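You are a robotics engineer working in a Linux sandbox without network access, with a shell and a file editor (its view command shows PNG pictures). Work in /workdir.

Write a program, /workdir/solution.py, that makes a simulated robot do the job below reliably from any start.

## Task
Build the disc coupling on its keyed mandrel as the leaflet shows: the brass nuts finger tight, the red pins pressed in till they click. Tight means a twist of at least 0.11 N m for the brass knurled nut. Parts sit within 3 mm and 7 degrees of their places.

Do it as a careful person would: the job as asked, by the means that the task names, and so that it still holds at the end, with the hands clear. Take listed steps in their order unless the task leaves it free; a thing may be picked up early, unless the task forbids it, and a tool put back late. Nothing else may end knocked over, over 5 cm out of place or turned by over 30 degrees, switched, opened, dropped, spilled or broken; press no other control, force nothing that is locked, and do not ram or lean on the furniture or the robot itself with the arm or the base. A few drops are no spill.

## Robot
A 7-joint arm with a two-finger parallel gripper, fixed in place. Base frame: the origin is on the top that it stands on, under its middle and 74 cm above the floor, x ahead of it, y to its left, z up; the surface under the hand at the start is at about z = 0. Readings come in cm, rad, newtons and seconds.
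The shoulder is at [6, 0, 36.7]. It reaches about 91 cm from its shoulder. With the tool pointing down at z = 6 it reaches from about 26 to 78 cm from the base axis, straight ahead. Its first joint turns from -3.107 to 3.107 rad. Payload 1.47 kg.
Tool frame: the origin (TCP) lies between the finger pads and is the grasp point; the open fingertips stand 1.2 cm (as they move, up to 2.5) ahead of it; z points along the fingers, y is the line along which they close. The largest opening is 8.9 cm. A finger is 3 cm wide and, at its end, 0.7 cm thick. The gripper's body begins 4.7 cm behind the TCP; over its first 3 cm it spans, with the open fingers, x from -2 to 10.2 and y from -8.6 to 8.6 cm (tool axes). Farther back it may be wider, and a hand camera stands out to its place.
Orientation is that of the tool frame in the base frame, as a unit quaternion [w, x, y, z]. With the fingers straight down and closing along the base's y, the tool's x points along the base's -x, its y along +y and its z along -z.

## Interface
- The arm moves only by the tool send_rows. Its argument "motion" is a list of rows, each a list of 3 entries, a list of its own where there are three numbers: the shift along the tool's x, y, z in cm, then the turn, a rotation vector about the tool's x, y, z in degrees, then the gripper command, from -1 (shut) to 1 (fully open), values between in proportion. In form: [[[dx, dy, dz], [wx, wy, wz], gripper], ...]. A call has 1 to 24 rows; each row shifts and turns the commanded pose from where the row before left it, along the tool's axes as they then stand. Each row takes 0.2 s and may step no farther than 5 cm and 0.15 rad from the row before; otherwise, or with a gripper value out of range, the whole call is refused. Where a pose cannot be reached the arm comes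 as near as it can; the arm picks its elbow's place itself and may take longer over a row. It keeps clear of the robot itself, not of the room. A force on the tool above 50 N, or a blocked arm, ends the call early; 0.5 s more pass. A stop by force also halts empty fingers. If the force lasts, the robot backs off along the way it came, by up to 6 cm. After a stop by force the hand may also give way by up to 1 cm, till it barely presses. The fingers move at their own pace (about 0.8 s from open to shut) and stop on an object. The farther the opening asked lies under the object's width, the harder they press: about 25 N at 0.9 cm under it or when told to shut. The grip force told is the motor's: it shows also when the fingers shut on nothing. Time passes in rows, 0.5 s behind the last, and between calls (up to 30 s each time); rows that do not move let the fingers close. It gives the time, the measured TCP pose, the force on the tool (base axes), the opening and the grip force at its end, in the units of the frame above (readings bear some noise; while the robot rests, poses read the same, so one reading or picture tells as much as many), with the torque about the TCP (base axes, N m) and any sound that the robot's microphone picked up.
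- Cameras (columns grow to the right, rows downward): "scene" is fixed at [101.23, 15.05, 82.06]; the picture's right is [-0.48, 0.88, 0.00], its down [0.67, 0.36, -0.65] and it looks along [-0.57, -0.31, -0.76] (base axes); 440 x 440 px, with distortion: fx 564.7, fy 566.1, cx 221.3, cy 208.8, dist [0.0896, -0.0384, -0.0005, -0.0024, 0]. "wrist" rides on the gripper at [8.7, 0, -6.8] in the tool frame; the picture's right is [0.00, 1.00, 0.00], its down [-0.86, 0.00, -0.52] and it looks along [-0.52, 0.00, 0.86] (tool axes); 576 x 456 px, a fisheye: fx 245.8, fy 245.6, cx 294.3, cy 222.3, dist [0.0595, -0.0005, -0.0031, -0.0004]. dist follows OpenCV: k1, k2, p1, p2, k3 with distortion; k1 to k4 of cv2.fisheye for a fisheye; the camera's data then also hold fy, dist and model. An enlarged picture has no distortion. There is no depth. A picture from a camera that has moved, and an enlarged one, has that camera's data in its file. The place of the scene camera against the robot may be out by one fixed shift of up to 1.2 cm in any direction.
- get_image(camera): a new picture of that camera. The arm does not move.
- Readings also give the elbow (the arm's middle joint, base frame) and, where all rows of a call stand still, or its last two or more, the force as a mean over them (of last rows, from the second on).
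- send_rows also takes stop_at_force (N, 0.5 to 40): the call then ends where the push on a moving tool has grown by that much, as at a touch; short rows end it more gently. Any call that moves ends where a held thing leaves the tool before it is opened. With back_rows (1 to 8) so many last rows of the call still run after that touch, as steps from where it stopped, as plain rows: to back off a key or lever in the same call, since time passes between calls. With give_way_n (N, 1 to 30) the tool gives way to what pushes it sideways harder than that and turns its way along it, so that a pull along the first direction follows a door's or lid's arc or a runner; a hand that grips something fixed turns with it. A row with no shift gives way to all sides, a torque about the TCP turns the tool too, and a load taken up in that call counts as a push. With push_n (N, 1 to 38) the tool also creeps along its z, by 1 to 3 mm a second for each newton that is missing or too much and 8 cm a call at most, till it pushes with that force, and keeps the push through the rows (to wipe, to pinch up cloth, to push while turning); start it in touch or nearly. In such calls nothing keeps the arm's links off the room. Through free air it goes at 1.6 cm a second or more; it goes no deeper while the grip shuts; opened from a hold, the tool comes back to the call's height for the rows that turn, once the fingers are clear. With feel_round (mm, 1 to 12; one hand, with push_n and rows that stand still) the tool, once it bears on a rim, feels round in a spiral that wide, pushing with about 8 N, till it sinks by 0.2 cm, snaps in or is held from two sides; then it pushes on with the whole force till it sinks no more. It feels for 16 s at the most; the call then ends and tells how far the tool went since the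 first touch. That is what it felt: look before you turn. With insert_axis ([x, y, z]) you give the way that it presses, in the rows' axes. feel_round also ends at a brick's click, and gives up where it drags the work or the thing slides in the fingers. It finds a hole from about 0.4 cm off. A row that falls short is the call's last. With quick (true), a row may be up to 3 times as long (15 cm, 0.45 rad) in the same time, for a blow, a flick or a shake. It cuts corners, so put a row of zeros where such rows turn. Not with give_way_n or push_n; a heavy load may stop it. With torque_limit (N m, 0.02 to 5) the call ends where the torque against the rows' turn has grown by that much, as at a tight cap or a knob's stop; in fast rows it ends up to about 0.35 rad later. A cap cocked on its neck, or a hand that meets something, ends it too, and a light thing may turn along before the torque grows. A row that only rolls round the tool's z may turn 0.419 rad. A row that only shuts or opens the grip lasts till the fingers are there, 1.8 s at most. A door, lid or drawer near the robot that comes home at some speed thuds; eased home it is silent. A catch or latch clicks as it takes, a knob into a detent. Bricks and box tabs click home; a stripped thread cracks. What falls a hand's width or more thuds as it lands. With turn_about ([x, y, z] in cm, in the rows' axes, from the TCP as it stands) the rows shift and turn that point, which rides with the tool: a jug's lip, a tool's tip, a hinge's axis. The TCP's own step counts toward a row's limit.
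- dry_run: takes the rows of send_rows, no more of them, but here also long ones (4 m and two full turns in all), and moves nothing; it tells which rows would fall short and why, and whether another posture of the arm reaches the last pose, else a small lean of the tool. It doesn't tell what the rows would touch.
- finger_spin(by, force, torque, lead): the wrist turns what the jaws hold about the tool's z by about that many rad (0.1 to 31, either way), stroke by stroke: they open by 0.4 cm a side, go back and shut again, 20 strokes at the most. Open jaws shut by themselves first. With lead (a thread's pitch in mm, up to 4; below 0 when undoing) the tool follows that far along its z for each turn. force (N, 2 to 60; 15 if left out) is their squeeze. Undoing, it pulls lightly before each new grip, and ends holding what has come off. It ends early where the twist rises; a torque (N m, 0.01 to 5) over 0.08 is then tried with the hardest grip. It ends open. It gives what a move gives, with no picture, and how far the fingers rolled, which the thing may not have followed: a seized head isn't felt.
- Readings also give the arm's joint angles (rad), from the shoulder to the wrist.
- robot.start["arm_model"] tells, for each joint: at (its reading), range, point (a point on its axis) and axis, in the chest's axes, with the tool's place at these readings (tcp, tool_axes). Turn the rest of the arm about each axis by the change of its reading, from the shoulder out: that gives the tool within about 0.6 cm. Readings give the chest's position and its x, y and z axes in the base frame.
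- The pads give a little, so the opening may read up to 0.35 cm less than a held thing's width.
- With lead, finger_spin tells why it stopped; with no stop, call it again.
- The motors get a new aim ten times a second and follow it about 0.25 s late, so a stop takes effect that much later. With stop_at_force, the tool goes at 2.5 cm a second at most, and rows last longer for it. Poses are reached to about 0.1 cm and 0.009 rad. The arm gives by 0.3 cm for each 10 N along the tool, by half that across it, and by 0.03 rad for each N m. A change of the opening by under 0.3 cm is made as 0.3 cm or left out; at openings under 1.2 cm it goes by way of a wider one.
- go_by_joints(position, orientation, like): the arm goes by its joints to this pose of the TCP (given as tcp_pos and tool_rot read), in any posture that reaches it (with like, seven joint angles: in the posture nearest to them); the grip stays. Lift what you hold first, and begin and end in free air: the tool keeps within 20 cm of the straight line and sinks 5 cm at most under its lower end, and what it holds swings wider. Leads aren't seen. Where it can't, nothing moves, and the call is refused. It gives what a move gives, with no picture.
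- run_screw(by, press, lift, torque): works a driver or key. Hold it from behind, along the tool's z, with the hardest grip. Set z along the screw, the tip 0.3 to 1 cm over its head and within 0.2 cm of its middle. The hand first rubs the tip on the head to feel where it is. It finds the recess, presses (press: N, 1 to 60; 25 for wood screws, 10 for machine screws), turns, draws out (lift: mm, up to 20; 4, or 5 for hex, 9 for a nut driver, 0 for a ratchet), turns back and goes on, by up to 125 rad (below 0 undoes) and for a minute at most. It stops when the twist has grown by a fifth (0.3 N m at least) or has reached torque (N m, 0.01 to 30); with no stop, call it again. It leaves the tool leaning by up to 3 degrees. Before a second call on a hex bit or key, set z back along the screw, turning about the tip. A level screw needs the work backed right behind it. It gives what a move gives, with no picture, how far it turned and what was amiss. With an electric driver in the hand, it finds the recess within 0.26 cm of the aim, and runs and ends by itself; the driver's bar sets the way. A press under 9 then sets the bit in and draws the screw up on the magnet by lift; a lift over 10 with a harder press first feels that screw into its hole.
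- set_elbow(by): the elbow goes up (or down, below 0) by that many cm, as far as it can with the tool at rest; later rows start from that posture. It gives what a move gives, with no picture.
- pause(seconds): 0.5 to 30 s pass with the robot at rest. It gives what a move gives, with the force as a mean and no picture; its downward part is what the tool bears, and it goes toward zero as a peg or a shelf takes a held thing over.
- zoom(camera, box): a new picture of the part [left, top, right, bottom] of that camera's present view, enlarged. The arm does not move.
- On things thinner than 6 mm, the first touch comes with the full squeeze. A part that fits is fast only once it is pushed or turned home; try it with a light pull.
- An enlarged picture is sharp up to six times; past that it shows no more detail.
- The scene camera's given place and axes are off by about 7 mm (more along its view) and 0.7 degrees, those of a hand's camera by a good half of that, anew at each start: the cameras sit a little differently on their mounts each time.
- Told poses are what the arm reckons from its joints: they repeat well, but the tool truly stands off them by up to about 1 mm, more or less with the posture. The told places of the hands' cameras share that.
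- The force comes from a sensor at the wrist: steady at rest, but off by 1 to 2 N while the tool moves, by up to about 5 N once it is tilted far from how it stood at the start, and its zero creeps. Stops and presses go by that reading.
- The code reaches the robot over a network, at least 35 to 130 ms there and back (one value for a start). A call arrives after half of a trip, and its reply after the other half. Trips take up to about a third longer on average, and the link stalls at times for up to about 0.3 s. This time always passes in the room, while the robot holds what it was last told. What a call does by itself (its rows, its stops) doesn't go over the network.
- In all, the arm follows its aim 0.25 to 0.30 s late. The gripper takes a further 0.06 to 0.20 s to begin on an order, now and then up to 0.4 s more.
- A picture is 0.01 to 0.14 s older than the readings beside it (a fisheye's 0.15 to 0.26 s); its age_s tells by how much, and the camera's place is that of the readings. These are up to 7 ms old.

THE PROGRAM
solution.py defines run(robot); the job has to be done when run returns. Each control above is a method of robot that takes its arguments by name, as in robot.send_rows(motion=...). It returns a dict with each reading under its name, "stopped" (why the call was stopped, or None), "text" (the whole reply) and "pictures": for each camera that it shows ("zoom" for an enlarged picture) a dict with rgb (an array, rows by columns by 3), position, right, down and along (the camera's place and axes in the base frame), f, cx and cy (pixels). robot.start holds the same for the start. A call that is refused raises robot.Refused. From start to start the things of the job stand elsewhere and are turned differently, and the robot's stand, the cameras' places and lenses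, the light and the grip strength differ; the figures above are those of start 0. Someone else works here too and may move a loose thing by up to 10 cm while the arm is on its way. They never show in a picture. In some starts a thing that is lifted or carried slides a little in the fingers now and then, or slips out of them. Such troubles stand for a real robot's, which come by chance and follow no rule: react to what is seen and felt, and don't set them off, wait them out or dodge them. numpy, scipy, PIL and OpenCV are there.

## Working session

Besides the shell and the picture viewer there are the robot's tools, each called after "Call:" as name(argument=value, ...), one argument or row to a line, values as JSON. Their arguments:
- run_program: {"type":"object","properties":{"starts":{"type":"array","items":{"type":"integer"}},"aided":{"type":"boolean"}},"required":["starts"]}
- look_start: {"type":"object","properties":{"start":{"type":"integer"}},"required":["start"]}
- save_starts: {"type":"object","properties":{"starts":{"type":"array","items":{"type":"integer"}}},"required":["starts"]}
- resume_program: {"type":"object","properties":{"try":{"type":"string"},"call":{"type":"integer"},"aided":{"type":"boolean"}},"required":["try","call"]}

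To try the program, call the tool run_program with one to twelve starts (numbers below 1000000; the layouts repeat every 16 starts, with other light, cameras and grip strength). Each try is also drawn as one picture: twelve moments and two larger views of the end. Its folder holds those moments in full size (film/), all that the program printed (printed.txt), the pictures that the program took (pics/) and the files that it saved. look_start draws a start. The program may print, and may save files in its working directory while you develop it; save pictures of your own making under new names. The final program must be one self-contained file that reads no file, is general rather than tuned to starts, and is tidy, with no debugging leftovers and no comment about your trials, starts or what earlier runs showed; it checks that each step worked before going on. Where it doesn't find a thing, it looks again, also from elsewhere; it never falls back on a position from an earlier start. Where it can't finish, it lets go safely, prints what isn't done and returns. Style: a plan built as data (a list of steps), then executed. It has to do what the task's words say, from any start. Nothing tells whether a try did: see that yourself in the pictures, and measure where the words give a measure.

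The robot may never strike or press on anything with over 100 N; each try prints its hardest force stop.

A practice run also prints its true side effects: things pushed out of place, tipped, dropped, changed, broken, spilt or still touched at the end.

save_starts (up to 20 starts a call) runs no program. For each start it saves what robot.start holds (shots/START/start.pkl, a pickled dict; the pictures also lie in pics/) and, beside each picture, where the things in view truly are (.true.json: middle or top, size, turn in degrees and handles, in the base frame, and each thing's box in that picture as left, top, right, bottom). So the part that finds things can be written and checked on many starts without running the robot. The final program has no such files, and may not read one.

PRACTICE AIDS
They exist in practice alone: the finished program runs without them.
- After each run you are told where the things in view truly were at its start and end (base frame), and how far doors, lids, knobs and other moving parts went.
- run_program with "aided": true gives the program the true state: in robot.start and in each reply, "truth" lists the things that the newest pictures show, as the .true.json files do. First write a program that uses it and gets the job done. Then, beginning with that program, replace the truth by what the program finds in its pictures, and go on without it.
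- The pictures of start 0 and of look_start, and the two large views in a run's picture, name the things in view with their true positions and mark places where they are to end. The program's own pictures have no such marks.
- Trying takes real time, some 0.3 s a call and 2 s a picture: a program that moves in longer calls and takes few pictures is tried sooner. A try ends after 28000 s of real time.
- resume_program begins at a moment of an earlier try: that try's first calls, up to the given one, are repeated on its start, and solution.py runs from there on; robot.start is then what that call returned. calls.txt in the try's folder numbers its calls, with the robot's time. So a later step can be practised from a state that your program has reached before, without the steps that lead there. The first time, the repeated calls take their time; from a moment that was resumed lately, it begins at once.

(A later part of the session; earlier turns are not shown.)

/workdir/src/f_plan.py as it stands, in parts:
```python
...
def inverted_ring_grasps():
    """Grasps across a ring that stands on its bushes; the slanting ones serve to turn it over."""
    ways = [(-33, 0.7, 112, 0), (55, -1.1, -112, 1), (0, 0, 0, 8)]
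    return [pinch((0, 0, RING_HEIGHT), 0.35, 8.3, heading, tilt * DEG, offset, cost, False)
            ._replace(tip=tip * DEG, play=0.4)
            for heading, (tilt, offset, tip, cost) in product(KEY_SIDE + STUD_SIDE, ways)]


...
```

```bash
cd /workdir; cat src/g_* src/i_*
```

```text
# ---------------------------------------------------------------- moving and looking

SURVEY_HEIGHT, INSPECTION_HEIGHT = 32, 14
NEAR_VIEWS = [(-13, 0), (-13, 25), (13, 25), (13, 0), (13, -25), (-13, -25)]
FAR_VIEWS = [(-13, 42), (13, 42), (34, 22), (34, 0), (34, -22), (13, -42), (-13, -42)]


class Missing(Setback):
    """A part is not where it was thought to be."""


class Scout:
    """Takes the hand about the bench and keeps track of what is where."""

    def __init__(self, robot):
        self.arm = Arm(robot)
        self.bench = Bench(levelled(self.arm.pose))  # a blank, till the mandrel is found
        self.load = self.hold = self.held = self.way_out = None

    def planner(self, without=(), extra=()):
        parts = [part for part in self.bench.parts if part not in without]
        return Planner(self.arm.model, self.bench, [*parts, *extra])

    def riders(self):
        """Points of the hand and of what it holds, in the tool frame."""
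        load = [apply(self.held, self.load.shape.skin[::9])] if self.load else []
        return np.vstack([hand_cloud(self.arm.opening), *load])

    def rise(self, extra=0.0):
        """Backs out of a close spot, then goes straight up till the hand is clear of all things."""
        if self.way_out is not None:
            way_out, self.way_out = self.way_out, None
            self.arm.glide(way_out, step=0.5)
        poses = [self.arm.pose, *self.arm.model.forward(self.arm.joints[None])[0]]
        height = self.planner().shortfall(poses, self.riders(), extra)
        if height > 0.3:
            self.arm.glide(raised(self.arm.pose, height), step=1.0)

    def travel(self, pose, joints):
        """Goes to the pose, or as far above it as is needed to stay clear of all things."""
        planner, cloud = self.planner(), self.riders()
        last = self.arm.model.follow(raised(pose, planner.shortfall(pose, cloud)), joints)
        for skipped in (0, 2, 4, 6) if last is not None else ():
            for route in islice(planner.routes(self.arm.joints, last, cloud), skipped, skipped + 1):
                with suppress(Refusal):
                    for posture in route:
                        self.arm.swing(posture)
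                    return
        raise Refusal("there is no clear way for the arm")

    def go_to_any(self, choices):
        """Travels to the first of some (pose, joints) that the arm can get to."""
        choices = list(islice(choices, 5))
        for extra, (pose, joints) in product((0, 5), choices):
            with suppress(Refusal):
                self.rise(extra)
                self.travel(pose, joints)
                self.arm.settle()
                return pose
        raise Refusal("the arm cannot get there")

    def visit(self, poses, costs):
        """Goes to the best of several viewpoints."""
        joints, strain = self.arm.model.solve(poses)
        folded = np.clip(joints[:, 3] - ELBOW_FOLDED, 0, None)
        order = np.argsort(strain + 10 * folded + costs)[:np.isfinite(strain).sum()]
        self.go_to_any((poses[k], joints[k]) for k in order if self.bench.is_off_the_wall(poses[k]))

    def overlook(self, place, height=SURVEY_HEIGHT):
        """Brings the camera over a place, or as near to that as the arm reaches."""
        shoulder = self.arm.model.shoulder[:2]
        away = place[:2] - shoulder
        bearing, poses, costs = np.arctan2(away[1], away[0]), [], []
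        for reach, aside in product(np.arange(28, 82, 4), np.arange(-120, 121, 60) * DEG):
            pose = hand_down(bearing + aside, 25 * DEG)
            pose[:2, 3] = shoulder + polar(reach, bearing) - (pose @ self.arm.camera)[:2, 3]
            poses.append(raised(pose, height))
            costs.append(abs(reach - np.hypot(*away)) / 4 + 0.2 * abs(aside))
        self.visit(poses, costs)

    def sides(self, place):
        """Yields each time that the camera has come to another side of a place."""
        away = place - self.arm.model.shoulder
        for heading in np.arctan2(away[1], away[0]) + np.array([0, THIRD, -THIRD]):
            with suppress(Refusal):
                self.visit([shift(*place[:2], 14) @ hand_down(heading)], [0])
                yield

    def vantages(self, place):
        """Yields each time that the camera has come to see a place on the bench from elsewhere."""
        if from_stand(place) > 2:
            yield self.overlook(place, INSPECTION_HEIGHT)
            yield from self.sides(place)
        else:
            poses = [frame(place) @ hand_down(heading, 60 * DEG) @ shift(z=-17)
                     for heading in HEADINGS]
            yield self.visit(poses, [-from_stand(pose[:3, 3]) for pose in poses])

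    def plate_candidates(self):
        start = self.arm.robot.start
        yield from plate_guesses([Shot(picture, Mount()) for picture in start["pictures"].values()])
        for _ in self.sides(np.array(start["tcp_pos"])):
            yield from plate_guesses([self.arm.picture()])

    def find_mandrel(self):
        for guess in self.plate_candidates():
            self.bench = Bench(guess)
            self.overlook(guess[:3, 3])
            shot = self.arm.close_up(guess[:3, 3], 10)
            fit = max((locate_plate(guess @ turn(z=yaw), shot, 3) for yaw in (0, np.pi / 2)),
                      key=lambda fit: fit.quality)
            if fit.quality > 0.5:
                self.bench = Bench(levelled(fit.pose))
                return shot
        raise Setback("the mandrel is nowhere to be seen")

    def scan(self, views):
        """Wide and enlarged pictures from over places that are given in the plate's frame.

        Places for which the arm would have to turn its back on the plate are left out.
        """
        mandrel, shoulder = self.bench.mandrel, self.arm.model.shoulder
        places, wide_shots, close_ups = apply(mandrel.pose, [(*view, 0) for view in views]), [], []
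        for place in places[(places - shoulder)[:, :2] @ (mandrel.middle - shoulder)[:2] > 0]:
            with suppress(Refusal):
                self.overlook(place)
                if self.arm.opening < MAX_OPENING - 0.5:
                    self.arm.jaws(MAX_OPENING)
                wide_shots.append(self.arm.picture())
                close_ups.append(self.arm.close_up(place, 20))
        if not wide_shots:
            raise Setback("the bench could not be looked over")
        return wide_shots, close_ups

    def survey(self):
        """Finds the mandrel and the parts, and calibrates the camera on the way."""
        shots = [self.find_mandrel()]
        mandrel, mount = self.bench.mandrel, self.arm.mount
        wide_shots, close_ups = self.scan(NEAR_VIEWS)
        shots += close_ups
        mandrel.pose = calibrate(mount, mandrel.pose, shots).pose
        self.bench.take_stock(wide_shots, close_ups)
        shots += [self.arm.close_up(mandrel.points[::50]) for _ in self.sides(mandrel.middle)]
        mandrel.pose = turn_to_key(calibrate(mount, mandrel.pose, shots).pose, shots)
        self.bench.depth = BEHIND_THE_PLATE

    def inspect(self, guess):
        """Yields (quality, part) for what lies there, from more sides while it stays in doubt."""
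        spot, shots = self.bench.ground(guess.middle), []
        with suppress(Refusal):
            for _ in self.vantages(spot):
                shots = [self.arm.close_up(guess.points[::20], 1.5), *shots[:1]]
                quality, part = self.bench.recognise(guess.kind, spot, shots)
                trace("inspected", guess.kind, len(shots), quality, part.tilt, part.middle, shot=shots[0], body=part.body)
                yield quality, part
                if quality < 0.45:
                    return

    def seek(self, kind, shots, least):
        """Has a close look at the likeliest places of a fallen part, and notes the best find."""
        best = None
        for quality, part in chain(*map(self.inspect, self.bench.likely_fallen(kind, shots)[:3])):
            if quality > least:
                least, best = quality, part
            if quality > 0.75:
                break
        if best:
            self.bench.loose.append(best)

    def look_again(self):
        """Surveys the loose parts anew; farther out too, unless all of them show clearly."""
        wide_shots, close_ups = [], []
        for views, least in ((NEAR_VIEWS, 0.62), (FAR_VIEWS, 0.45)):
            for gathered, more in zip((wide_shots, close_ups), self.scan(views)):
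                gathered += more
            self.bench.take_stock(wide_shots, close_ups)
            for kind in self.bench.lacking().elements():
                self.seek(kind, close_ups, least)
                self.bench.map_relief(wide_shots + close_ups)
            trace("looked again", dict(self.bench.lacking()), [(p.kind[:5], p.tilt, p.middle.round(1).tolist()) for p in self.bench.loose if p.kind in JOINTS])
            if not self.bench.lacking():
                return

    def pinpoint(self, part):
        """Locates a loose part closely from where the hand is; it may rest another way up."""
        shot = self.arm.close_up(part.points[::20], 1.0)
        others = self.bench.bodies_near(part.pose, part)
        fit = locate_loose(part, [shot], others)
        if part.kind == "brass nut" or fit.quality < 0.7:
            if part.slot is None:
                other = identify(part.kind, self.bench.ground(part.middle), [shot], others)
            else:
                other = locate(part.body, [shot], dict.fromkeys(range(3), (0.4, 0.1)),
                               [0.15, 0.15, 0.15, 0.05, 0.05, 0.1], others)
            fit = other if other.quality > fit.quality + 0.05 else fit
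        trace("pinpoint", part.kind, fit.quality, (fit.pose - part.pose)[:3, 3], part.tilt, Part(part.kind, fit.pose).tilt, shot=shot, body=Body(part.shape, fit.pose))
        if fit.quality < 0.4:
            self.bench.loose.remove(part)
            self.bench.mirages.append(part.pose)
            raise Missing(f"the {part.kind} is not where it was")
        part.pose = fit.pose

    def check_grip(self):
        self.arm.settle()
        if self.arm.opening < 0.3:
            kind, self.load = self.load.kind, None
            raise Missing(f"the {kind} has slipped out of the fingers")

    def check_load(self):
        """Measures how the held part sits in the fingers, and whether it has slid down."""
        self.check_grip()
        arm, part = self.arm, self.load
        body = Body(part.shape, arm.pose @ self.held)
        shot = arm.close_up(apply(body.pose, part.shape.skin[::20]), 0.8)
        as_taken, pivot = (arm.pose @ shift(z=2) @ turn(y=np.arctan2(-pose[2, 0], -pose[2, 2]))
                           for pose in (self.hold.pose, arm.pose))
        fit = locate(body, [shot], {0: (0.1, 0.1)}, [0.3, 0.05, 0.06, 0.01, 0.01, 0.05],
                     pivot=as_taken)
        slid = locate(body, [shot], {0: (0.1, 0.1), 2: (0.9, 0.1), 4: (24 * DEG, 3 * DEG)},
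                      [0.06, 0.05, 0.6, 0.01, 0.2, 0.05], pivot=pivot)
        trace("held", part.kind, fit.quality, untwist(inverse(pivot) @ fit.pose @ inverse(body.pose) @ pivot), slid.quality, untwist(inverse(pivot) @ slid.pose @ inverse(body.pose) @ pivot), arm.opening, shot=shot, body=Body(part.shape, fit.pose))
        fit = slid if slid.quality > fit.quality + 0.07 else fit
        if fit.quality < 0.45:
            raise Setback(f"the {part.kind} sits askew in the fingers")
        self.held = inverse(arm.pose) @ fit.pose

    def sight(self, parts):
        """An enlarged picture of parts of the stack, past what the hand holds."""
        shot = self.arm.close_up(np.vstack([part.points[::40] for part in parts]), 0.3)
        if self.load:
            shot.blockers.append(Body(self.load.shape, self.arm.pose @ self.held))
        return shot

    def fit_stack(self, parts, shots):
        """Where the first of some built parts seems to be, as the arm stands now.

        The key lets the parts swivel a little, which is noted.
        """
        body, mandrel = joined(parts), self.bench.mandrel
        others = [] if mandrel in parts else [mandrel.body]
        fit = locate(body, shots, {0: (0.15, 0.15), 1: (0.15, 0.15), 5: (10 * DEG, 2 * DEG)},
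                     [0.15, 0.15, 0.07, 0.003, 0.003, 0.1], others)
        trace("stack", parts[0].kind, fit.quality, untwist(inverse(body.pose) @ fit.pose), shot=shots[-1], body=Body(body.shape, fit.pose))
        if fit.quality < 0.35:
            raise Setback(f"the {parts[0].kind} is not seen in its place")
        swivel = turn(z=yaw_of(fit.pose) - yaw_of(body.pose))
        for part in parts if others else ():
            part.pose = mandrel.pose @ swivel @ inverse(mandrel.pose) @ part.pose
        return fit.pose

    def sighting(self, part, lean):
        """Whether a built part, leaning by up to `lean`, shows from here; its height is noted."""
        stack = self.bench.guides(part.kind)
        with suppress(Setback):
            shot = self.sight(stack)
            seen = self.fit_stack(stack, [shot]) @ inverse(stack[0].pose) @ part.pose
            across = 0.03 if part.kind in WAIST else 0.1
            fit = locate(Body(part.shape, seen), [shot],
                         {0: (0, 0.1), 2: (1.4, 0.07), 3: (lean, 4 * DEG), 4: (lean, 4 * DEG)},
                         [across, across, 1, 0.02 + lean / 2, 0.02 + lean / 2, 0.05],
                         self.bench.bodies_near(part.pose, part))
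            trace("sighting", part.kind, fit.quality, untwist(inverse(seen) @ fit.pose), "height", fit.pose[2, 3] - seen[2, 3] + self.bench.height_of(part), shot=shot, body=Body(part.shape, fit.pose))
            rise = fit.pose[2, 3] - seen[2, 3]
            if fit.quality > 0.55 and self.bench.height_of(part) + rise > -0.4:
                part.pose = raised(part.pose, rise)
                return True
        return False

    def is_seated(self, part, allowance, lean=0.0):
        """Whether a built part stands no higher than that over its seat, as seen from any side."""
        self.rise()
        self.arm.settle()
        seen = False
        for _ in chain([None], self.sides(self.bench.mandrel.middle)):
            if self.sighting(part, lean):
                seen = True
                if self.bench.height_of(part) < allowance:
                    return True
        if not seen:
            self.bench.built.remove(part)
            raise Missing(f"the {part.kind} is not in its place")
        return False


# ---------------------------------------------------------------- the plan

Step = namedtuple("Step", "name action arguments")
TRIES = 9
PLAN = [
    Step("survey the bench", Builder.survey, ()),
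    Step("make room round the mandrel", Builder.make_room, ()),
    Step("fit the studded hub", Builder.place, ("studded hub", 1)),
    *(Step(f"fit spacer bush {n}", Builder.place, ("spacer bush", n)) for n in (1, 2, 3)),
    Step("fit the flex ring", Builder.place, ("flex ring", 1)),
    *(step for n in (1, 2, 3) for step in (
        Step(f"start brass nut {n}", Builder.place, ("brass nut", n)),
        Step(f"tighten brass nut {n}", Builder.tighten, (n,)))),
    Step("fit the drilled hub", Builder.place, ("drilled hub", 1)),
    *(step for n in (1, 2, 3) for step in (
        Step(f"insert red pin {n}", Builder.place, ("red pin", n)),
        Step(f"press red pin {n}", Builder.press, (n,)))),
    Step("centre the coupling on the key", Builder.centre, ())]


def attempt(builder, step):
    """Carries a step out, recovering from setbacks; tells whether it worked."""
    setback = None
    for _ in range(TRIES):
        try:
            if setback:
                builder.recover(setback)
            step.action(builder, *step.arguments)
            return True
        except (Setback, ValueError, cv2.error) as new:  # the last two: an unusable picture
            print(f"{step.name}: {new}")
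            trace("SETBACK", new)
            setback = new
    return False


def run(robot):
    builder = Builder(robot)
    for index, step in enumerate(PLAN):
        trace("STEP", step.name, builder=builder)
        if not attempt(builder, step):
            print("Not done:", ", ".join(step.name for step in PLAN[index:]))
            break
    builder.withdraw()
```

```bash
cd /workdir; cat src/h_*
```

```text
# ---------------------------------------------------------------- handling parts

BACKED_OFF = shift(z=-6)


class Unreachable(Setback):
    """A grasp is beyond the arm; another may do."""


class Handler(Scout):
    """Picks parts up and sets them down."""

    def __init__(self, robot):
        super().__init__(robot)
        self.failed = []

    def distrust(self, hold):
        """A cost for the likeness of a grasp to those that have failed."""
        return sum(1.5 + 2.5 * (hold.pose[:3, 0] @ pose[:3, 0] > 0.85) for pose in self.failed
                   if gap(hold.pose, pose) < 1.5 and lean_between(hold.pose, pose) < 5 * DEG)

    def options(self, part, planner, to_place=False, ways=grasps):
        """Yields (cost, index, grasp, joints) for the usable grasps of a part, the best first."""
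        holds = ways(part, yaw_of(self.bench.mandrel.pose))
        costs = [hold.cost + self.distrust(hold)
                 if (hold.fit_to_place or not to_place) and planner.can_run_in(hold) else np.inf
                 for hold in holds]
        openings = [(hold.width, hold.opening) for hold in holds]
        for index, cost, joints in planner.rank(list(map(entrance, holds)), openings, costs):
            yield cost, index, holds[index], joints

    def descend(self, target, force=4):
        """Goes down to the pose, pausing short of it; tells whether nothing stopped the hand."""
        return all(self.arm.glide(raised(target, height), step=0.5, stop_at_force=force)
                   for height in (0.5, 0) if self.arm.pose[2, 3] > target[2, 3] + height + 0.1)

    def reach_for(self, part, ways, index, joints):
        """Takes the hand down to one of the grasps that `ways` gives, as the part truly lies."""
        arm, north, tilt = self.arm, yaw_of(self.bench.mandrel.pose), part.tilt
        planned = ways(part, north)[index]
        self.failed.append(planned.pose)
        self.rise()
        arm.jaws(planned.opening)
        try:
            self.go_to_any([(entrance(planned), joints)])
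        except Refusal:
            raise Unreachable(f"the hand cannot get over the {part.kind} that way") from None
        self.pinpoint(part)
        hold = ways(part, north)[index] if part.tilt == tilt else None
        if not hold or hold.pose[:3, 1] @ planned.pose[:3, 1] < np.cos(15 * DEG):
            raise Unreachable(f"the {part.kind} rests otherwise than it seemed")
        if not arm.can_glide(hold.pose):
            trace("unreachable", hold.pose[:3, 3], arm.joints)
            raise Unreachable(f"the hand cannot get down to the {part.kind} that way")
        unhindered = self.descend(entrance(hold))
        if unhindered and hold.run_in:
            self.way_out = entrance(hold)
            unhindered = arm.glide(hold.pose, step=0.4, stop_at_force=4)
        if not unhindered and arm.pose[2, 3] > hold.pose[2, 3] + 0.2:
            raise Missing(f"the hand met something on its way to the {part.kind}")
        trace("at grasp", untwist(inverse(hold.pose) @ arm.pose), arm.force)
        return hold

    def pick(self, part, index, joints, ways=grasps):
        arm, hold = self.arm, self.reach_for(part, ways, index, joints)
        arm.jaws(0)
        trace("shut", arm.opening, hold.width, arm.force)
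        self.bench.loose.remove(part)
        if not -0.4 - hold.play < arm.opening - hold.width < 0.2:
            arm.jaws(hold.opening)
            raise Missing(f"the fingers did not close on the {part.kind}")
        self.failed.pop()
        self.load, self.hold, self.held = part, hold, inverse(arm.pose) @ part.pose
        self.held[1, 3], part.slot = (inverse(hold.pose) @ part.pose)[1, 3], None
        if not hold.run_in:
            arm.glide(raised(arm.pose, 1.2), step=0.3)
        trace("lifted", arm.force, arm.opening)
        self.rise()
        self.check_grip()

    def let_go(self):
        self.load = None
        self.arm.jaws(self.hold.width + 0.6)

    def parking(self, planner):
        """Yields (pose, joints) to set the held part down at, such that it is easy to take."""
        part, width = self.load, self.hold.width
        tool = frame(rotation=self.hold.pose[:3, :3]) @ turn(y=self.hold.tip)
        middle = apply(tool @ self.held, (0, 0, WAIST.get(part.kind, 0)))
        fingers, rest = zip(*(hand_points(round(opening, 1)) for opening in (width, width + 0.6)))
        lowest = min(apply(tool, np.vstack([self.riders(), *fingers]))[:, 2].min(),
                     apply(tool, rest[0])[:, 2].min() - 0.6)
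        tool = shift(*-middle[:2], 0.1 - lowest) @ tool
        moves = planner.free_places(self.arm.pose[:3, 3])
        costs = np.arange(len(moves)) / 60
        if part.tilt in (LYING, PROPPED):
            again = pinch((0, 0, 0.7), 0.15, 1.4, part.heading, 55 * DEG, -1.1).pose
            usable = planner.rank(moves @ again, [(1.4, 2.3)] * len(moves), costs)
            costs = np.full(len(moves), np.inf)
            for index, cost, _ in islice(usable, 30):
                costs[index] = cost
        if self.hold.tip:
            costs = costs + planner.model.solve(moves @ tool @ BACKED_OFF)[1]
        openings = [(width, width + 0.6)] * len(moves)
        for index, _, joints in planner.rank(moves @ tool, openings, costs):
            yield moves[index] @ tool, joints

    def set_down(self):
        """Stands or lays the held part on a free spot of the bench, or else where it was."""
        if self.load.overturned and self.load.kind in FLANGES:
            return self.stand_up()
        part, back = self.load, (self.hold.pose, self.arm.model.solve([self.hold.pose])[0][0])
        pose = self.go_to_any([*islice(self.parking(self.planner()), 4), back])
        self.descend(raised(pose, -0.15), force=3)
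        trace("set down", part.kind, (self.arm.pose - pose)[:3, 3], self.arm.force, self.arm.reply["stopped"], self.arm.pose[:3, 3])
        self.check_grip()
        tilt, part.pose = LYING if part.tilt == PROPPED else part.tilt, self.arm.pose @ self.held
        if tilt and not self.hold.tip:
            part.pose = resting(part.kind, self.bench.ground(part.middle), part.heading, tilt).pose
        elif not tilt:
            part.pose = raised(levelled(part.pose), self.bench.ground(part.middle)[2])
        self.let_go()
        self.bench.loose.append(part)
        if part.kind == "flex ring" and self.hold.tip:  # it topples towards the palm
            self.way_out = self.arm.pose @ BACKED_OFF
        self.rise()
        if self.hold.tip or part.overturned:
            raise Missing(f"the {part.kind} has been let go of and has to be found anew")

    def dangle(self):
        """Points the fingers down; the hub swivels between their tips and hangs straight."""
        arm, tips = self.arm, shift(z=tip_depth(self.hold.width))
        x, _, z = apply(inverse(tips) @ self.held, (0, 0, FLANGES[self.load.kind][1]))
        self.held = tips @ turn(y=-np.arctan2(x, z)) @ inverse(tips) @ self.held
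        self.rise(extra=2)
        arm.glide(frame(arm.pose[:3, 3]) @ hand_down(yaw_of(arm.pose)), step=1.0)
        return apply(inverse(tips) @ self.held, self.load.shape.skin[::5])

    def stand_up(self):
        """Lets a hanging hub touch the bench, then draws it along and down onto its foot."""
        arm, width, points = self.arm, self.hold.width, self.dangle()
        forward, angles = -np.sign(self.held[0, 2]), np.linspace(0, np.pi / 2, 10)
        heights = np.array([apply(turn(y=-forward * a), points)[:, 2].max() for a in angles])
        ahead = 1.3 * angles[1] * (np.cumsum(heights) - heights[0]) - 5
        path = [shift(forward * x, 0, z + tip_depth(width)) @ hand_down(0)
                for x, z in zip(ahead, heights)]
        lane = np.array([(forward * x, y, 0.2) for x in range(-7, 8) for y in range(-4, 5)])
        planner = self.planner()
        moves = planner.free_places(arm.pose[:3, 3])
        costs = [k / 60 + 5 * (planner.wide.headroom(apply(move, lane), 0.8) < 0)
                 for k, move in enumerate(moves)]
        ways = planner.rank(moves @ path[-1], [(width, width + 0.6)] * len(moves), costs)
        start = self.go_to_any((moves[k] @ path[0], joints) for k, _, joints in ways)
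        self.check_grip()
        self.descend(raised(start, -1), force=3)
        excess, unloaded = np.clip((arm.pose - start)[2, 3], -1, 1), arm.force
        arm.jaws(arm.opening - 0.2)
        trace("dangling", excess, arm.force, arm.opening, arm.reply["grasp_force"])
        for pose, angle in zip(path[1:], angles[1:]):
            arm.glide(raised(start @ inverse(path[0]) @ pose, excess * np.cos(angle)), 0.4,
                      stop_at_force=10)
            trace("drawn", angle, arm.force, arm.opening, bool(arm.reply["stopped"]))
            if np.linalg.norm(arm.force - unloaded) > 20:
                break
        self.let_go()
        self.rise()
        raise Missing("the hub has been stood up and has to be found anew")

    def relocate(self, part):
        """Moves a part to where it is easier to take; tells whether it has any grasp."""
        planner, found = self.planner([part]), []
        for ways in (grasps, skew_grasps, low_grasps) if part.kind in WAIST else (grasps,):
            found += [(cost, index, joints, ways) for cost, index, _, joints
                      in islice(self.options(part, planner, ways=ways), 1)]
            if found and found[0][0] < 8:
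                break
        if found:
            trace("relocate", part.kind, part.middle, [(round(f[0], 1), f[3].__name__) for f in found])
            self.pick(part, *min(found, key=lambda way: way[0])[1:])
            self.set_down()
        return bool(found)

    def sweep(self, part):
        """Pushes a part that has no grasp into the open, if there is a way to."""
        planner, ways = self.planner([part]), pushes(part, yaw_of(self.bench.mandrel.pose))
        costs = [way.cost + self.distrust(way) + planner.crowding(part, way.pose) for way in ways]
        for index, _, joints in planner.rank([way.pose for way in ways], [(0,)] * len(ways), costs):
            start = self.reach_for(part, pushes, index, joints).pose
            self.arm.glide(frame(push_stroke(part, start)) @ start, 0.3, stop_at_force=5)
            trace("swept", part.kind, part.middle, push_stroke(part, start), self.arm.force, self.arm.reply["stopped"])
            self.rise()
            raise Missing(f"the {part.kind} has been pushed aside and has to be found anew")

    def free_up(self, part):
        """Makes room round a part that has no grasp; tells whether anything could be moved."""
        near = [other for other in self.bench.loose
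                if other.kind in JOINTS and 0 < gap(other.pose, part.pose) < 9]
        if any(self.options(part, self.planner([part, *near]))) and any(map(self.relocate, near)):
            return True
        self.sweep(part)
        return False

    def make_room(self):
        """Moves away the small parts that could hardly be reached once the stack stands."""
        if self.bench.lacking():
            self.look_again()
        plate = self.bench.mandrel.pose
        stack = [Part(kind, nominal_seat(kind, slot, plate))
                 for kind, joint in JOINTS.items() for slot in range(len(joint.angles))]
        for part in sorted(self.bench.loose, key=lambda part: -gap(part.pose, plate)):
            if part.kind in WAIST and gap(part.pose, plate) < 13:
                movable = [other for other in self.bench.loose if other.kind in JOINTS]
                if next(self.options(part, self.planner(movable, stack)), [np.inf])[0] > 4:
                    self.relocate(part)

    def deliveries(self, part, slot, held, width, planner):
        """Yields (cost, turn, joints) for the ways to bring a held part to its seat."""
        place = raised(self.bench.seat(part.kind, slot), release_height(part))
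        turns = like_turns(part.kind)
        for index, cost, joints in planner.rank(
                [place @ like @ inverse(held) for like in turns],
                [(width, width + 0.6)] * len(turns), [0] * len(turns)):
            yield cost, turns[index], joints

    def holds_to_fit(self, part, slot):
        """Yields (cost, part, index, joints) for good grasps that also serve to fit the part."""
        planner, best = self.planner([part]), 6.0
        for cost, index, hold, joints in islice(self.options(part, planner, True), 12):
            if cost > best - 0.3:
                return
            held = inverse(hold.pose) @ part.pose
            cost += next(self.deliveries(part, slot, held, hold.width, planner), [np.inf])[0]
            if cost < best:
                best = cost
                yield cost, part, index, joints

    def fetch(self, kind):
        """Picks up a part, moving things first if need be; returns the slot that it can go to."""
        for _ in range(8):
            parts = [part for part in self.bench.loose if part.kind == kind]
            parts = [part for part in parts if part.slot is not None] or parts
            if not parts:
                raise Missing(f"no {kind} is to be seen")
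            with suppress(Unreachable):
                for slot in self.bench.free_slots(kind, self.arm.model.shoulder):
                    holds = [hold for part in parts for hold in self.holds_to_fit(part, slot)]
                    if holds:
                        trace("fetch", kind, slot, min(hold[0] for hold in holds))
                        self.pick(*min(holds, key=lambda hold: hold[0])[1:])
                        return slot
                if not any(map(self.relocate, parts)) and not any(map(self.free_up, parts)):
                    break
        self.bench.mirages += [part.pose for part in parts]
        raise Missing(f"no {kind} can be taken hold of")


# ---------------------------------------------------------------- building

TWIST_AIMED_AT, LEAST_TWIST, THREAD_PITCH_MM = 0.16, 0.125, 1.0
LAST_TURN, LONGEST_SPIN = 8, 14
PRESS_FORCES = (24, 32, 40)
# How high a pin that has wedged in its hole may stand, and how far lean, to be pressed in.
PIN_WEDGED = (1.9, 8 * DEG)
FEELERS = [(0, 0), (0, 0), *(polar(radius, k * np.pi / 3 + radius * 5)
                            for radius in (0.15, 0.3) for k in range(6))]


class Builder(Handler):
    """Fits and fastens the parts."""

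    def aim(self, kind, slot):
        """Brings the held part over its seat; returns the pose that it is to take there."""
        guides, entry = self.bench.guides(kind), JOINTS[kind].entry
        place = self.bench.seat(kind, slot)
        ways = self.deliveries(self.load, slot, self.held, self.hold.width, self.planner())
        tool = inverse(self.held)
        pose = self.go_to_any((place @ like @ tool, joints) for _, like, joints in ways)
        like = inverse(place) @ pose @ self.held
        self.check_load()
        shots = [self.sight(guides)]
        goal = self.bench.seat(kind, slot, self.fit_stack(guides, shots)) @ like
        if not self.arm.glide(raised(goal, entry + 1) @ inverse(self.held), 0.5, stop_at_force=4):
            self.check_grip()
            raise Setback(f"the {kind} met something on its way down")
        self.check_load()
        shots.append(self.sight(guides))
        return self.bench.seat(kind, slot, self.fit_stack(guides, shots)) @ like

    def insert(self, kind, slot):
        """Lowers the held part along its guide, feeling round if it catches on the top."""
        arm, entry, release = self.arm, JOINTS[kind].entry, release_height(self.load)
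        goal, bottom = self.aim(kind, slot), release - 0.15
        for offset in FEELERS:
            seated = shift(*offset) @ goal @ inverse(self.held)
            for height in (0.6, 0.25):
                arm.glide(raised(seated, entry + height), step=0.3)
            trace("poised", (arm.pose - seated)[:3, 3], arm.force)
            arm.glide(raised(seated, max(entry - 1.3, bottom)), 0.12, stop_at_force=9)
            trace("entered", (arm.pose - seated)[:3, 3], arm.force, arm.reply["stopped"])
            if not arm.reply["stopped"] and entry - 1.3 > bottom:
                arm.glide(raised(seated, bottom), 0.25, stop_at_force=9)
                trace("lowered", (arm.pose - seated)[:3, 3], arm.force, arm.reply["stopped"])
            if kind not in WAIST:
                self.check_load()
            height = (arm.pose @ self.held - goal)[2, 3]
            if height < release + 0.25:
                return
            arm.glide(raised(arm.pose, entry + 1 - height), step=0.4)
            self.check_load()
        raise Setback(f"the {kind} does not go on")

    def spin(self, angle):
        """Turns the nut between the fingers; returns the twist at which it stopped, or zero."""
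        text = self.arm.command("finger_spin", by=angle, force=15, torque=TWIST_AIMED_AT,
                                lead=THREAD_PITCH_MM)["text"]
        self.arm.aimed, self.arm.grip = self.arm.pose, 2 * self.arm.opening / MAX_OPENING - 1
        trace("spin", self.arm.pose[:3, 3], self.arm.force, self.arm.reply["time_s"], text[text.find("fingers rolled"):][:300])
        slipped = re.search(r"strokes slip, at about (\d+\.\d+)", text)
        return float(slipped[1]) if slipped else TWIST_AIMED_AT * ("rose to the torque" in text)

    def put_on(self, kind):
        """Takes a part to a slot and leaves it there; a nut is started on its thread."""
        slot = self.fetch(kind)
        part = self.load
        with suppress(Missing):
            self.insert(kind, slot)
            if kind == "brass nut" and self.arm.pose[2, 2] < -0.998:
                self.spin(2 * np.pi)
        self.let_go()
        part.slot, part.pose = slot, raised(self.bench.seat(kind, slot), JOINTS[kind].release)
        self.bench.built.append(part)
        allowed = PIN_WEDGED if kind == "red pin" else (JOINTS[kind].release + 0.35,)
        if not self.is_seated(part, *allowed):
            self.bench.loose.append(self.bench.built.pop())
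            raise Setback(f"the {kind} has not gone all the way on")
        if kind not in ("brass nut", "red pin"):
            part.pose = self.bench.seat(kind, slot)
        return part

    def place(self, kind, number):
        """Sees to it that so many parts of a kind are on the stack; returns the last one.

        A part that can only get to another slot than the one that is due is stood there and
        taken anew.
        """
        if sum(part.kind == kind for part in self.bench.built) < number:
            due = self.bench.free_slots(kind, self.arm.model.shoulder)[0]
            if self.put_on(kind).slot != due:
                self.bench.loose.append(self.bench.built.pop())
                self.put_on(kind)
        return self.bench.built[-1]

    def hover(self, part, height, openings):
        """Brings the upright hand over a built part.

        Returns the tool pose that has the fingertips `height` above the part's seat.
        """
        self.rise()
        self.arm.jaws(openings[0])
        place = self.bench.seat(part.kind, part.slot)
        holds = [shift(z=height + tip_depth(openings[-1])) @ hand_down(heading)
                 for heading in np.arange(0, 360, 30) * DEG]
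        ways = self.planner([part]).rank([place @ hold for hold in holds], [openings] * len(holds),
                                         [0] * len(holds))
        hold = inverse(place) @ self.go_to_any((place @ holds[k], joints) for k, _, joints in ways)
        guides = self.bench.guides(part.kind)
        base = self.fit_stack(guides, [self.sight(guides)])
        return self.bench.seat(part.kind, part.slot, base) @ hold

    def tighten(self, number):
        """Runs a nut down its stud till the twist shows that it is tight.

        The last turn gets a spin of its own, as a spin only feels a twist that rises within it.
        """
        arm, nut = self.arm, self.place("brass nut", number)
        home, height = self.hover(nut, 0.55, (2.6, 2 * RADIUS[nut.kind])), self.bench.height_of(nut)
        if not self.descend(raised(home, height)):
            raise Setback("the fingers met something over the nut")
        free_run = 2 * np.pi * 10 * height / THREAD_PITCH_MM - LAST_TURN
        count = int(np.ceil((free_run - 1) / LONGEST_SPIN))
        for angle in [*(free_run / count for _ in range(count)), LONGEST_SPIN]:
            twist_reached = self.spin(angle)
            if twist_reached or arm.reply["stopped"]:
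                break
            follow = max((home - arm.pose)[2, 3] + 0.05, -0.4)
            arm.glide(raised(arm.pose, follow), 0.2, stop_at_force=5)
        arm.jaws(2.6)
        tight = (twist_reached >= LEAST_TWIST
                 or any(map(arm.meets_twist, (TWIST_AIMED_AT, LEAST_TWIST))))
        if not (self.is_seated(nut, 0.3) and tight):
            raise Setback("the nut is not tight")
        nut.pose = self.bench.seat(nut.kind, nut.slot)

    def press(self, number):
        """Presses a pin in with the shut fingers, harder each time, till it clicks."""
        arm, pin = self.arm, self.place("red pin", number)
        home = self.hover(pin, PIN_LENGTH, (0,))
        if not self.descend(raised(home, 2.1)):
            raise Setback("the fingers met something over the pin")
        for force in PRESS_FORCES:
            arm.glide(raised(home, 0.3), 0.15, stop_at_force=6)
            trace("touch", (arm.pose - home)[:3, 3], arm.force, arm.reply.get("heard"), bool(arm.reply["stopped"]))
            arm.glide(raised(arm.aimed, -2.5), 0.11, stop_at_force=force)
            clicked = bool(arm.reply.get("heard"))
            trace("press", force, (arm.pose - home)[:3, 3], arm.force, arm.reply.get("heard"), bool(arm.reply["stopped"]))
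            arm.glide(raised(home, 2.1), 0.4)
            if clicked:
                break
        if not self.is_seated(pin, 0.35 if clicked else 0.2):
            raise Setback("the pin has not clicked home")
        pin.pose = self.bench.seat(pin.kind, pin.slot)

    def centre(self):
        """Turns the coupling by its boss to the middle of the key's play."""
        arm, hub = self.arm, self.bench.guides("red pin")[0]
        for _ in range(3):
            home = self.hover(hub, 2.3, (4.8, 3.8))
            play = self.bench.play(hub.pose)
            trace("play", play / DEG)
            if abs(play) < 1.5 * DEG:
                return
            if not self.descend(home):
                raise Setback("the fingers met something over the hub")
            arm.jaws(0)
            arm.glide(arm.aimed @ turn(z=play))
            trace("turned", arm.opening, arm.force, arm.reply["wrist_torque"])
            arm.jaws(4.8)
        raise Setback("the coupling stays turned against the key")

    def recover(self, setback):
        """Frees the hand and, if a part has gone astray, finds out anew what lies where."""
        try:
            if self.load:
                self.check_grip()
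                self.set_down()
        except Missing as loss:
            setback = loss
        if isinstance(setback, Missing):
            self.look_again()

    def withdraw(self):
        """Puts down whatever the hand still holds, right below it if need be, and clears off."""
        with suppress(Setback):
            if self.load:
                self.set_down()
        with suppress(Setback):
            if self.load:
                lowest = apply(self.arm.pose, self.riders())[:, 2].min()
                self.descend(raised(self.arm.pose, -lowest), force=3)
                self.let_go()
            self.rise(extra=6)
```

```bash
cd /workdir; sed -i 's/\._replace(tip=tip \* DEG, play=0.4)/._replace(tip=tip * DEG, play=0.7)/' src/f_plan.py; grep -n "play=0.7" src/f_plan.py; sh dev/mk.sh dev/t15.py; sed -n 545,580p runs/032_start2008/calls.txt | cut -c1-200
```

```text
328:            ._replace(tip=tip * DEG, play=0.7)
545 1292.5 s send_rows
546 1295.7 s send_rows
547 1296.7 s send_rows
548 1298.4 s send_rows
549 1299.5 s pause
550 1299.6 s zoom
551 1301.5 s send_rows
552 1303.8 s go_by_joints
553 1304.9 s pause
554 1305.0 s zoom
555 1306.2 s send_rows
556 1307.2 s send_rows
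557 1310.5 s send_rows
558 1314.6 s send_rows
559 1316.4 s send_rows
560 1317.3 s send_rows
561 1318.4 s pause
562 1318.5 s zoom
563 1321.3 s go_by_joints
564 1323.1 s go_by_joints
565 1324.2 s pause
566 1326.3 s send_rows
567 1326.4 s get_image
568 1326.5 s zoom
569 1328.7 s go_by_joints
570 1329.8 s pause
571 1329.9 s get_image
572 1330.1 s zoom
573 1331.8 s go_by_joints
574 1332.9 s pause
575 1333.0 s get_image
576 1333.1 s zoom
577 1335.9 s go_by_joints
578 1337.0 s pause
579 1337.1 s get_image
580 1337.2 s zoom
```

Call:
resume_program(
  try="032_start2013",
  call=239,
  aided=true,
)

```text
start 2013: the program ran to its end; ended at 608 s after 111 calls; force stops 0; side effects: none; picture: runs/035_start2013/film.png
truly, at the start (base frame, cm): studded hub middle [43.3, -30.5, 2.5], turned 70.0 degrees; bushed flex ring middle [48.9, -12.6, 0.7], turned 66.0 degrees; drilled hub middle [31.1, -10.0, 1.4], turned 124.0 degrees; spacer bush middle [31.7, -29.0, 0.5], turned 77.0 degrees; spacer bush middle [27.9, -18.9, 0.5], turned -105.0 degrees; spacer bush middle [22.9, -17.6, 0.5], turned -84.0 degrees; brass knurled nut middle [33.9, -34.6, 0.8], turned 6.0 degrees; red drive pin middle [14.7, -20.6, 0.7], turned 97.0 degrees; brass knurled nut middle [61.2, -22.6, 0.8], turned -110.0 degrees; red drive pin middle [23.5, -27.4, 0.7], turned -60.0 degrees; brass knurled nut middle [47.5, -51.4, 0.8], turned 22.0 degrees; red drive pin middle [32.5, -18.0, 0.7], turned 160.0 degrees; leaflet middle [17.8, -42.0, 13.3], turned 135.0 degrees; nut block middle [52.1, -41.9, 0.5], turned 135.0 degrees; pin block middle [18.2, -8.0, 1.2], turned 135.0 degrees
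truly, at the end (base frame, cm): studded hub middle [36.2, -23.9, 3.5], turned 135.0 degrees; bushed flex ring middle [37.0, -23.2, 5.5], turned 135.0 degrees; drilled hub middle [31.1, -10.0, 1.4], turned 124.0 degrees; spacer bush middle [40.6, -24.2, 4.3], turned 2.0 degrees; spacer bush middle [34.2, -25.9, 4.3], turned -46.0 degrees; spacer bush middle [36.0, -19.6, 4.3], turned -81.0 degrees; brass knurled nut middle [33.9, -34.6, 0.8], turned 6.0 degrees; red drive pin middle [14.7, -20.6, 0.7], turned 97.0 degrees; brass knurled nut middle [61.2, -22.6, 0.8], turned -110.0 degrees; red drive pin middle [23.5, -27.4, 0.7], turned -60.0 degrees; brass knurled nut middle [47.5, -51.4, 0.8], turned 22.0 degrees; red drive pin middle [54.5, -24.2, 0.7], turned -124.0 degrees; leaflet middle [17.8, -42.0, 13.3], turned 135.0 degrees; pin block middle [18.2, -8.0, 1.2], turned 135.0 degrees; nut block middle [52.1, -41.9, 0.5], turned 135.0 degrees; cylinder barrel middle [59.5, -49.4, 3.2], turned 135.0 degrees
fit the flex ring: the flex ring has been let go of and has to be found anew
fit the flex ring True
cpu 135.7 calls 112 MB 293
```

View /workdir/runs/035_start2013/film.png

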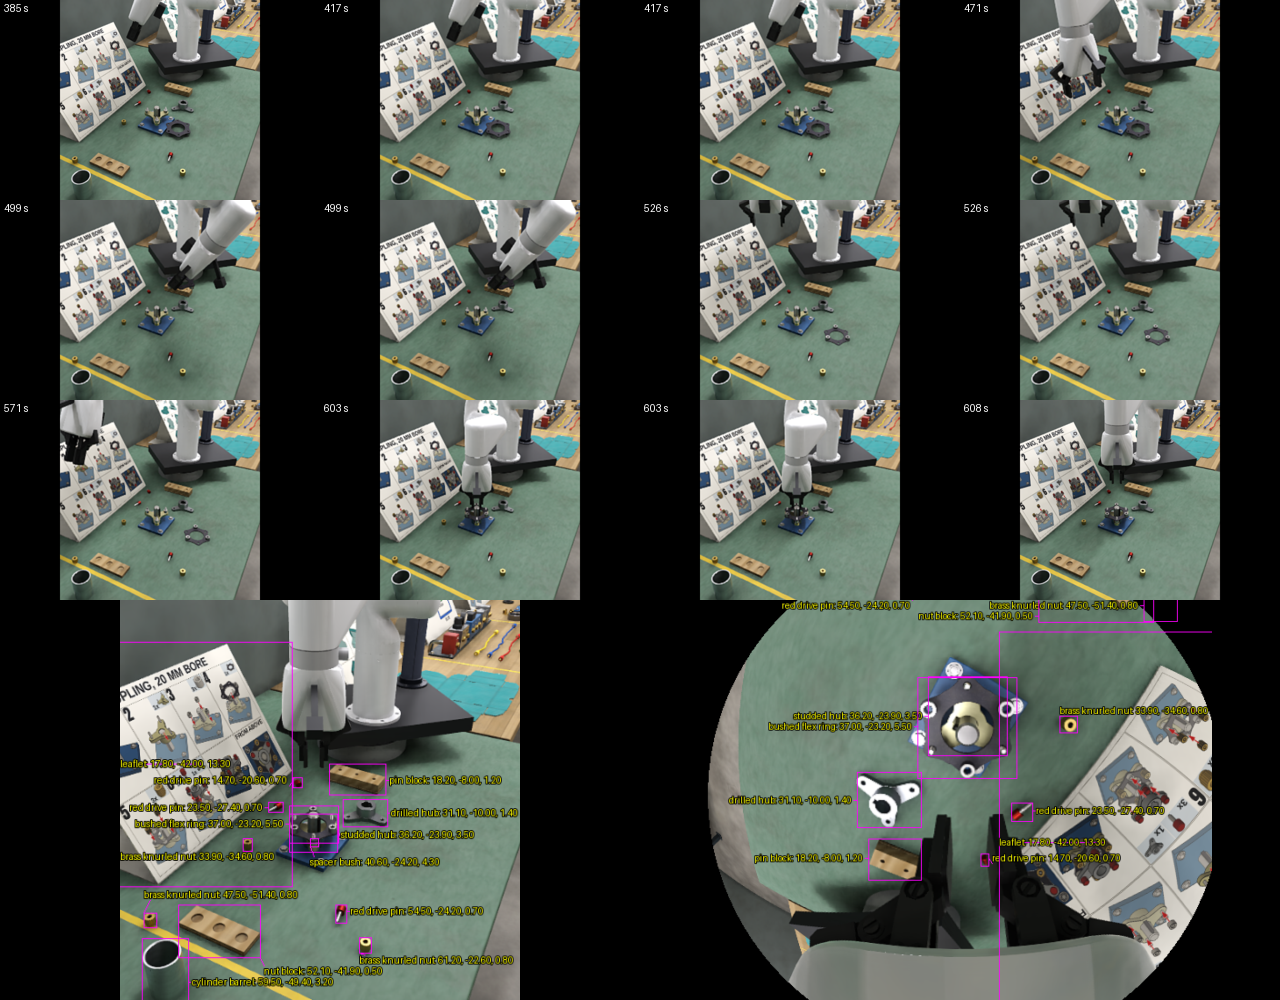

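```bash
cd /workdir; cut -c1-230 runs/035_start2013/trace.txt
```

```text
1 resumed [('studded hub', 0), ('spacer bush', 0), ('spacer bush', 1), ('spacer bush', 2)]
27 fallen flex ring [(0.7, 0, [42.6, -17.1, 1.0]), (0.9, 180, [42.6, -17.1, 1.3])]
31 inspected flex ring 1 0.86 180 [42.62 -17.09 1.31]
31 looked again {} [('red p', 90, [53.6, -23.6, 0.7]), ('red p', 90, [15.7, -20.5, 0.7]), ('red p', 90, [22.9, -26.5, 0.7]), ('drill', 0, [30.3, -10.5, 0.0]), ('brass', 0, [47.5, -51.4, 0.8]), ('brass', 0, [33.8, -34.6, 0.8]), ('b
31 STEP fit the flex ring
31 relocate flex ring [42.62 -17.09 1.31] [(np.float64(0.3), 'grasps')]
36 pinpoint flex ring 0.75 [0.04 0.02 -0.00] 180 180
39 at grasp [-0.02 0.01 -0.02 -0.000 -0.001 -0.001] [-0.60 0.00 -1.30]
40 shut 7.48 8.30 [-0.59 0.05 2.67]
41 lifted [-0.80 0.40 -1.80] 7.48
49 set down flex ring [-0.02 -0.02 -0.23] [-0.10 0.50 -1.10] None [46.87 -11.69 4.39]
53 SETBACK the flex ring has been let go of and has to be found anew
80 looked again {} [('red p', 90, [15.7, -20.5, 0.7]), ('red p', 90, [53.6, -23.6, 0.7]), ('red p', 90, [22.8, -26.5, 0.7]), ('drill', 0, [30.3, -10.5, 0.0]), ('flex ', 0, [47.0, -11.9, 0.0]), ('brass', 0, [47.5, -51.4, 0.8]), ('b
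80 fetch flex ring 0 0.06
84 pinpoint flex ring 0.85 [0.00 0.04 0.02] 0 0
87 at grasp [0.05 0.03 -0.09 -0.001 -0.005 0.002] [0.50 0.70 -1.40]
88 shut 1.40 1.40 [0.29 0.51 -1.25]
89 lifted [0.40 0.40 -1.90] 1.40
96 held flex ring 0.82 [0.07 -0.01 -0.01 0.003 -0.026 -0.000] 0.85 [0.07 -0.01 -0.04 0.003 -0.033 0.000] 1.40
97 stack studded hub 0.81 [-0.02 -0.08 0.05 -0.000 -0.000 -0.006]
100 held flex ring 0.87 [-0.03 -0.01 -0.01 -0.000 -0.005 -0.000] 0.90 [-0.02 -0.01 -0.01 0.000 -0.007 -0.000] 1.40
101 stack studded hub 0.83 [-0.02 -0.07 0.05 -0.000 0.000 -0.000]
103 poised [0.06 0.02 1.38] [0.20 0.50 -2.00]
104 entered [0.04 0.03 -0.02] [-1.90 2.20 4.20] None
106 held flex ring 0.81 [-0.00 0.04 -0.02 -0.000 0.005 -0.000] 0.83 [-0.00 0.04 -0.02 -0.000 0.005 -0.001] 1.40
110 stack studded hub 0.74 [0.04 -0.11 0.06 -0.000 -0.001 -0.001]
110 sighting flex ring 0.87 [0.00 -0.01 0.01 -0.003 -0.005 -0.001] height 0.01
```

Call:
resume_program(
  try="032_start2008",
  call=562,
  aided=true,
)

```text
start 2008: the program ran to its end; ended at 1489 s after 79 calls; force stops 0; side effects: none; picture: runs/036_start2008/film.png
truly, at the start (base frame, cm): studded hub middle [57.2, -12.8, 2.5], turned 134.0 degrees; bushed flex ring middle [52.6, -40.5, 0.7], turned -123.0 degrees; drilled hub middle [27.3, -15.6, 1.4], turned 41.0 degrees; spacer bush middle [39.4, -25.9, 0.5], turned 102.0 degrees; spacer bush middle [33.1, -11.8, 0.5], turned 46.0 degrees; spacer bush middle [46.0, 3.3, 0.5], turned 179.0 degrees; brass knurled nut middle [34.9, -27.7, 0.8], turned -55.0 degrees; red drive pin middle [36.4, 2.8, 0.7], turned -100.0 degrees; brass knurled nut middle [52.3, -24.8, 0.8], turned 179.0 degrees; red drive pin middle [40.8, -13.0, 1.2], turned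 -141.0 degrees; brass knurled nut middle [40.9, -1.2, 0.8], turned -150.0 degrees; red drive pin middle [20.4, -7.3, 0.7], turned 107.0 degrees; leaflet middle [24.6, -38.7, 13.3], turned 130.0 degrees
truly, at the end (base frame, cm): studded hub middle [43.3, -9.7, 3.5], turned 132.0 degrees; bushed flex ring middle [44.0, -9.0, 5.4], turned -108.0 degrees; drilled hub middle [44.7, -8.4, 7.5], turned 132.0 degrees; spacer bush middle [43.2, -5.2, 4.3], turned 135.0 degrees; brass knurled nut middle [47.6, -10.2, 5.9], turned -99.0 degrees; red drive pin middle [46.8, -6.5, 6.6], turned 39.0 degrees; brass knurled nut middle [43.2, -5.3, 5.9], turned 118.0 degrees; red drive pin middle [44.7, -12.7, 6.6], turned -2.0 degrees; brass knurled nut middle [41.2, -11.6, 5.9], turned -78.0 degrees; red drive pin middle [40.3, -7.8, 7.4], turned 98.0 degrees; pin block middle [25.2, 6.2, 1.2], turned 135.0 degrees; nut block middle [59.2, -27.8, 0.5], turned 135.0 degrees; leaflet middle [24.6, -38.7, 13.3], turned 130.0 degrees; cylinder barrel middle [66.6, -35.2, 3.2], turned 135.0 degrees
insert red pin 3 True
cpu 72.3 calls 80 MB 312
```

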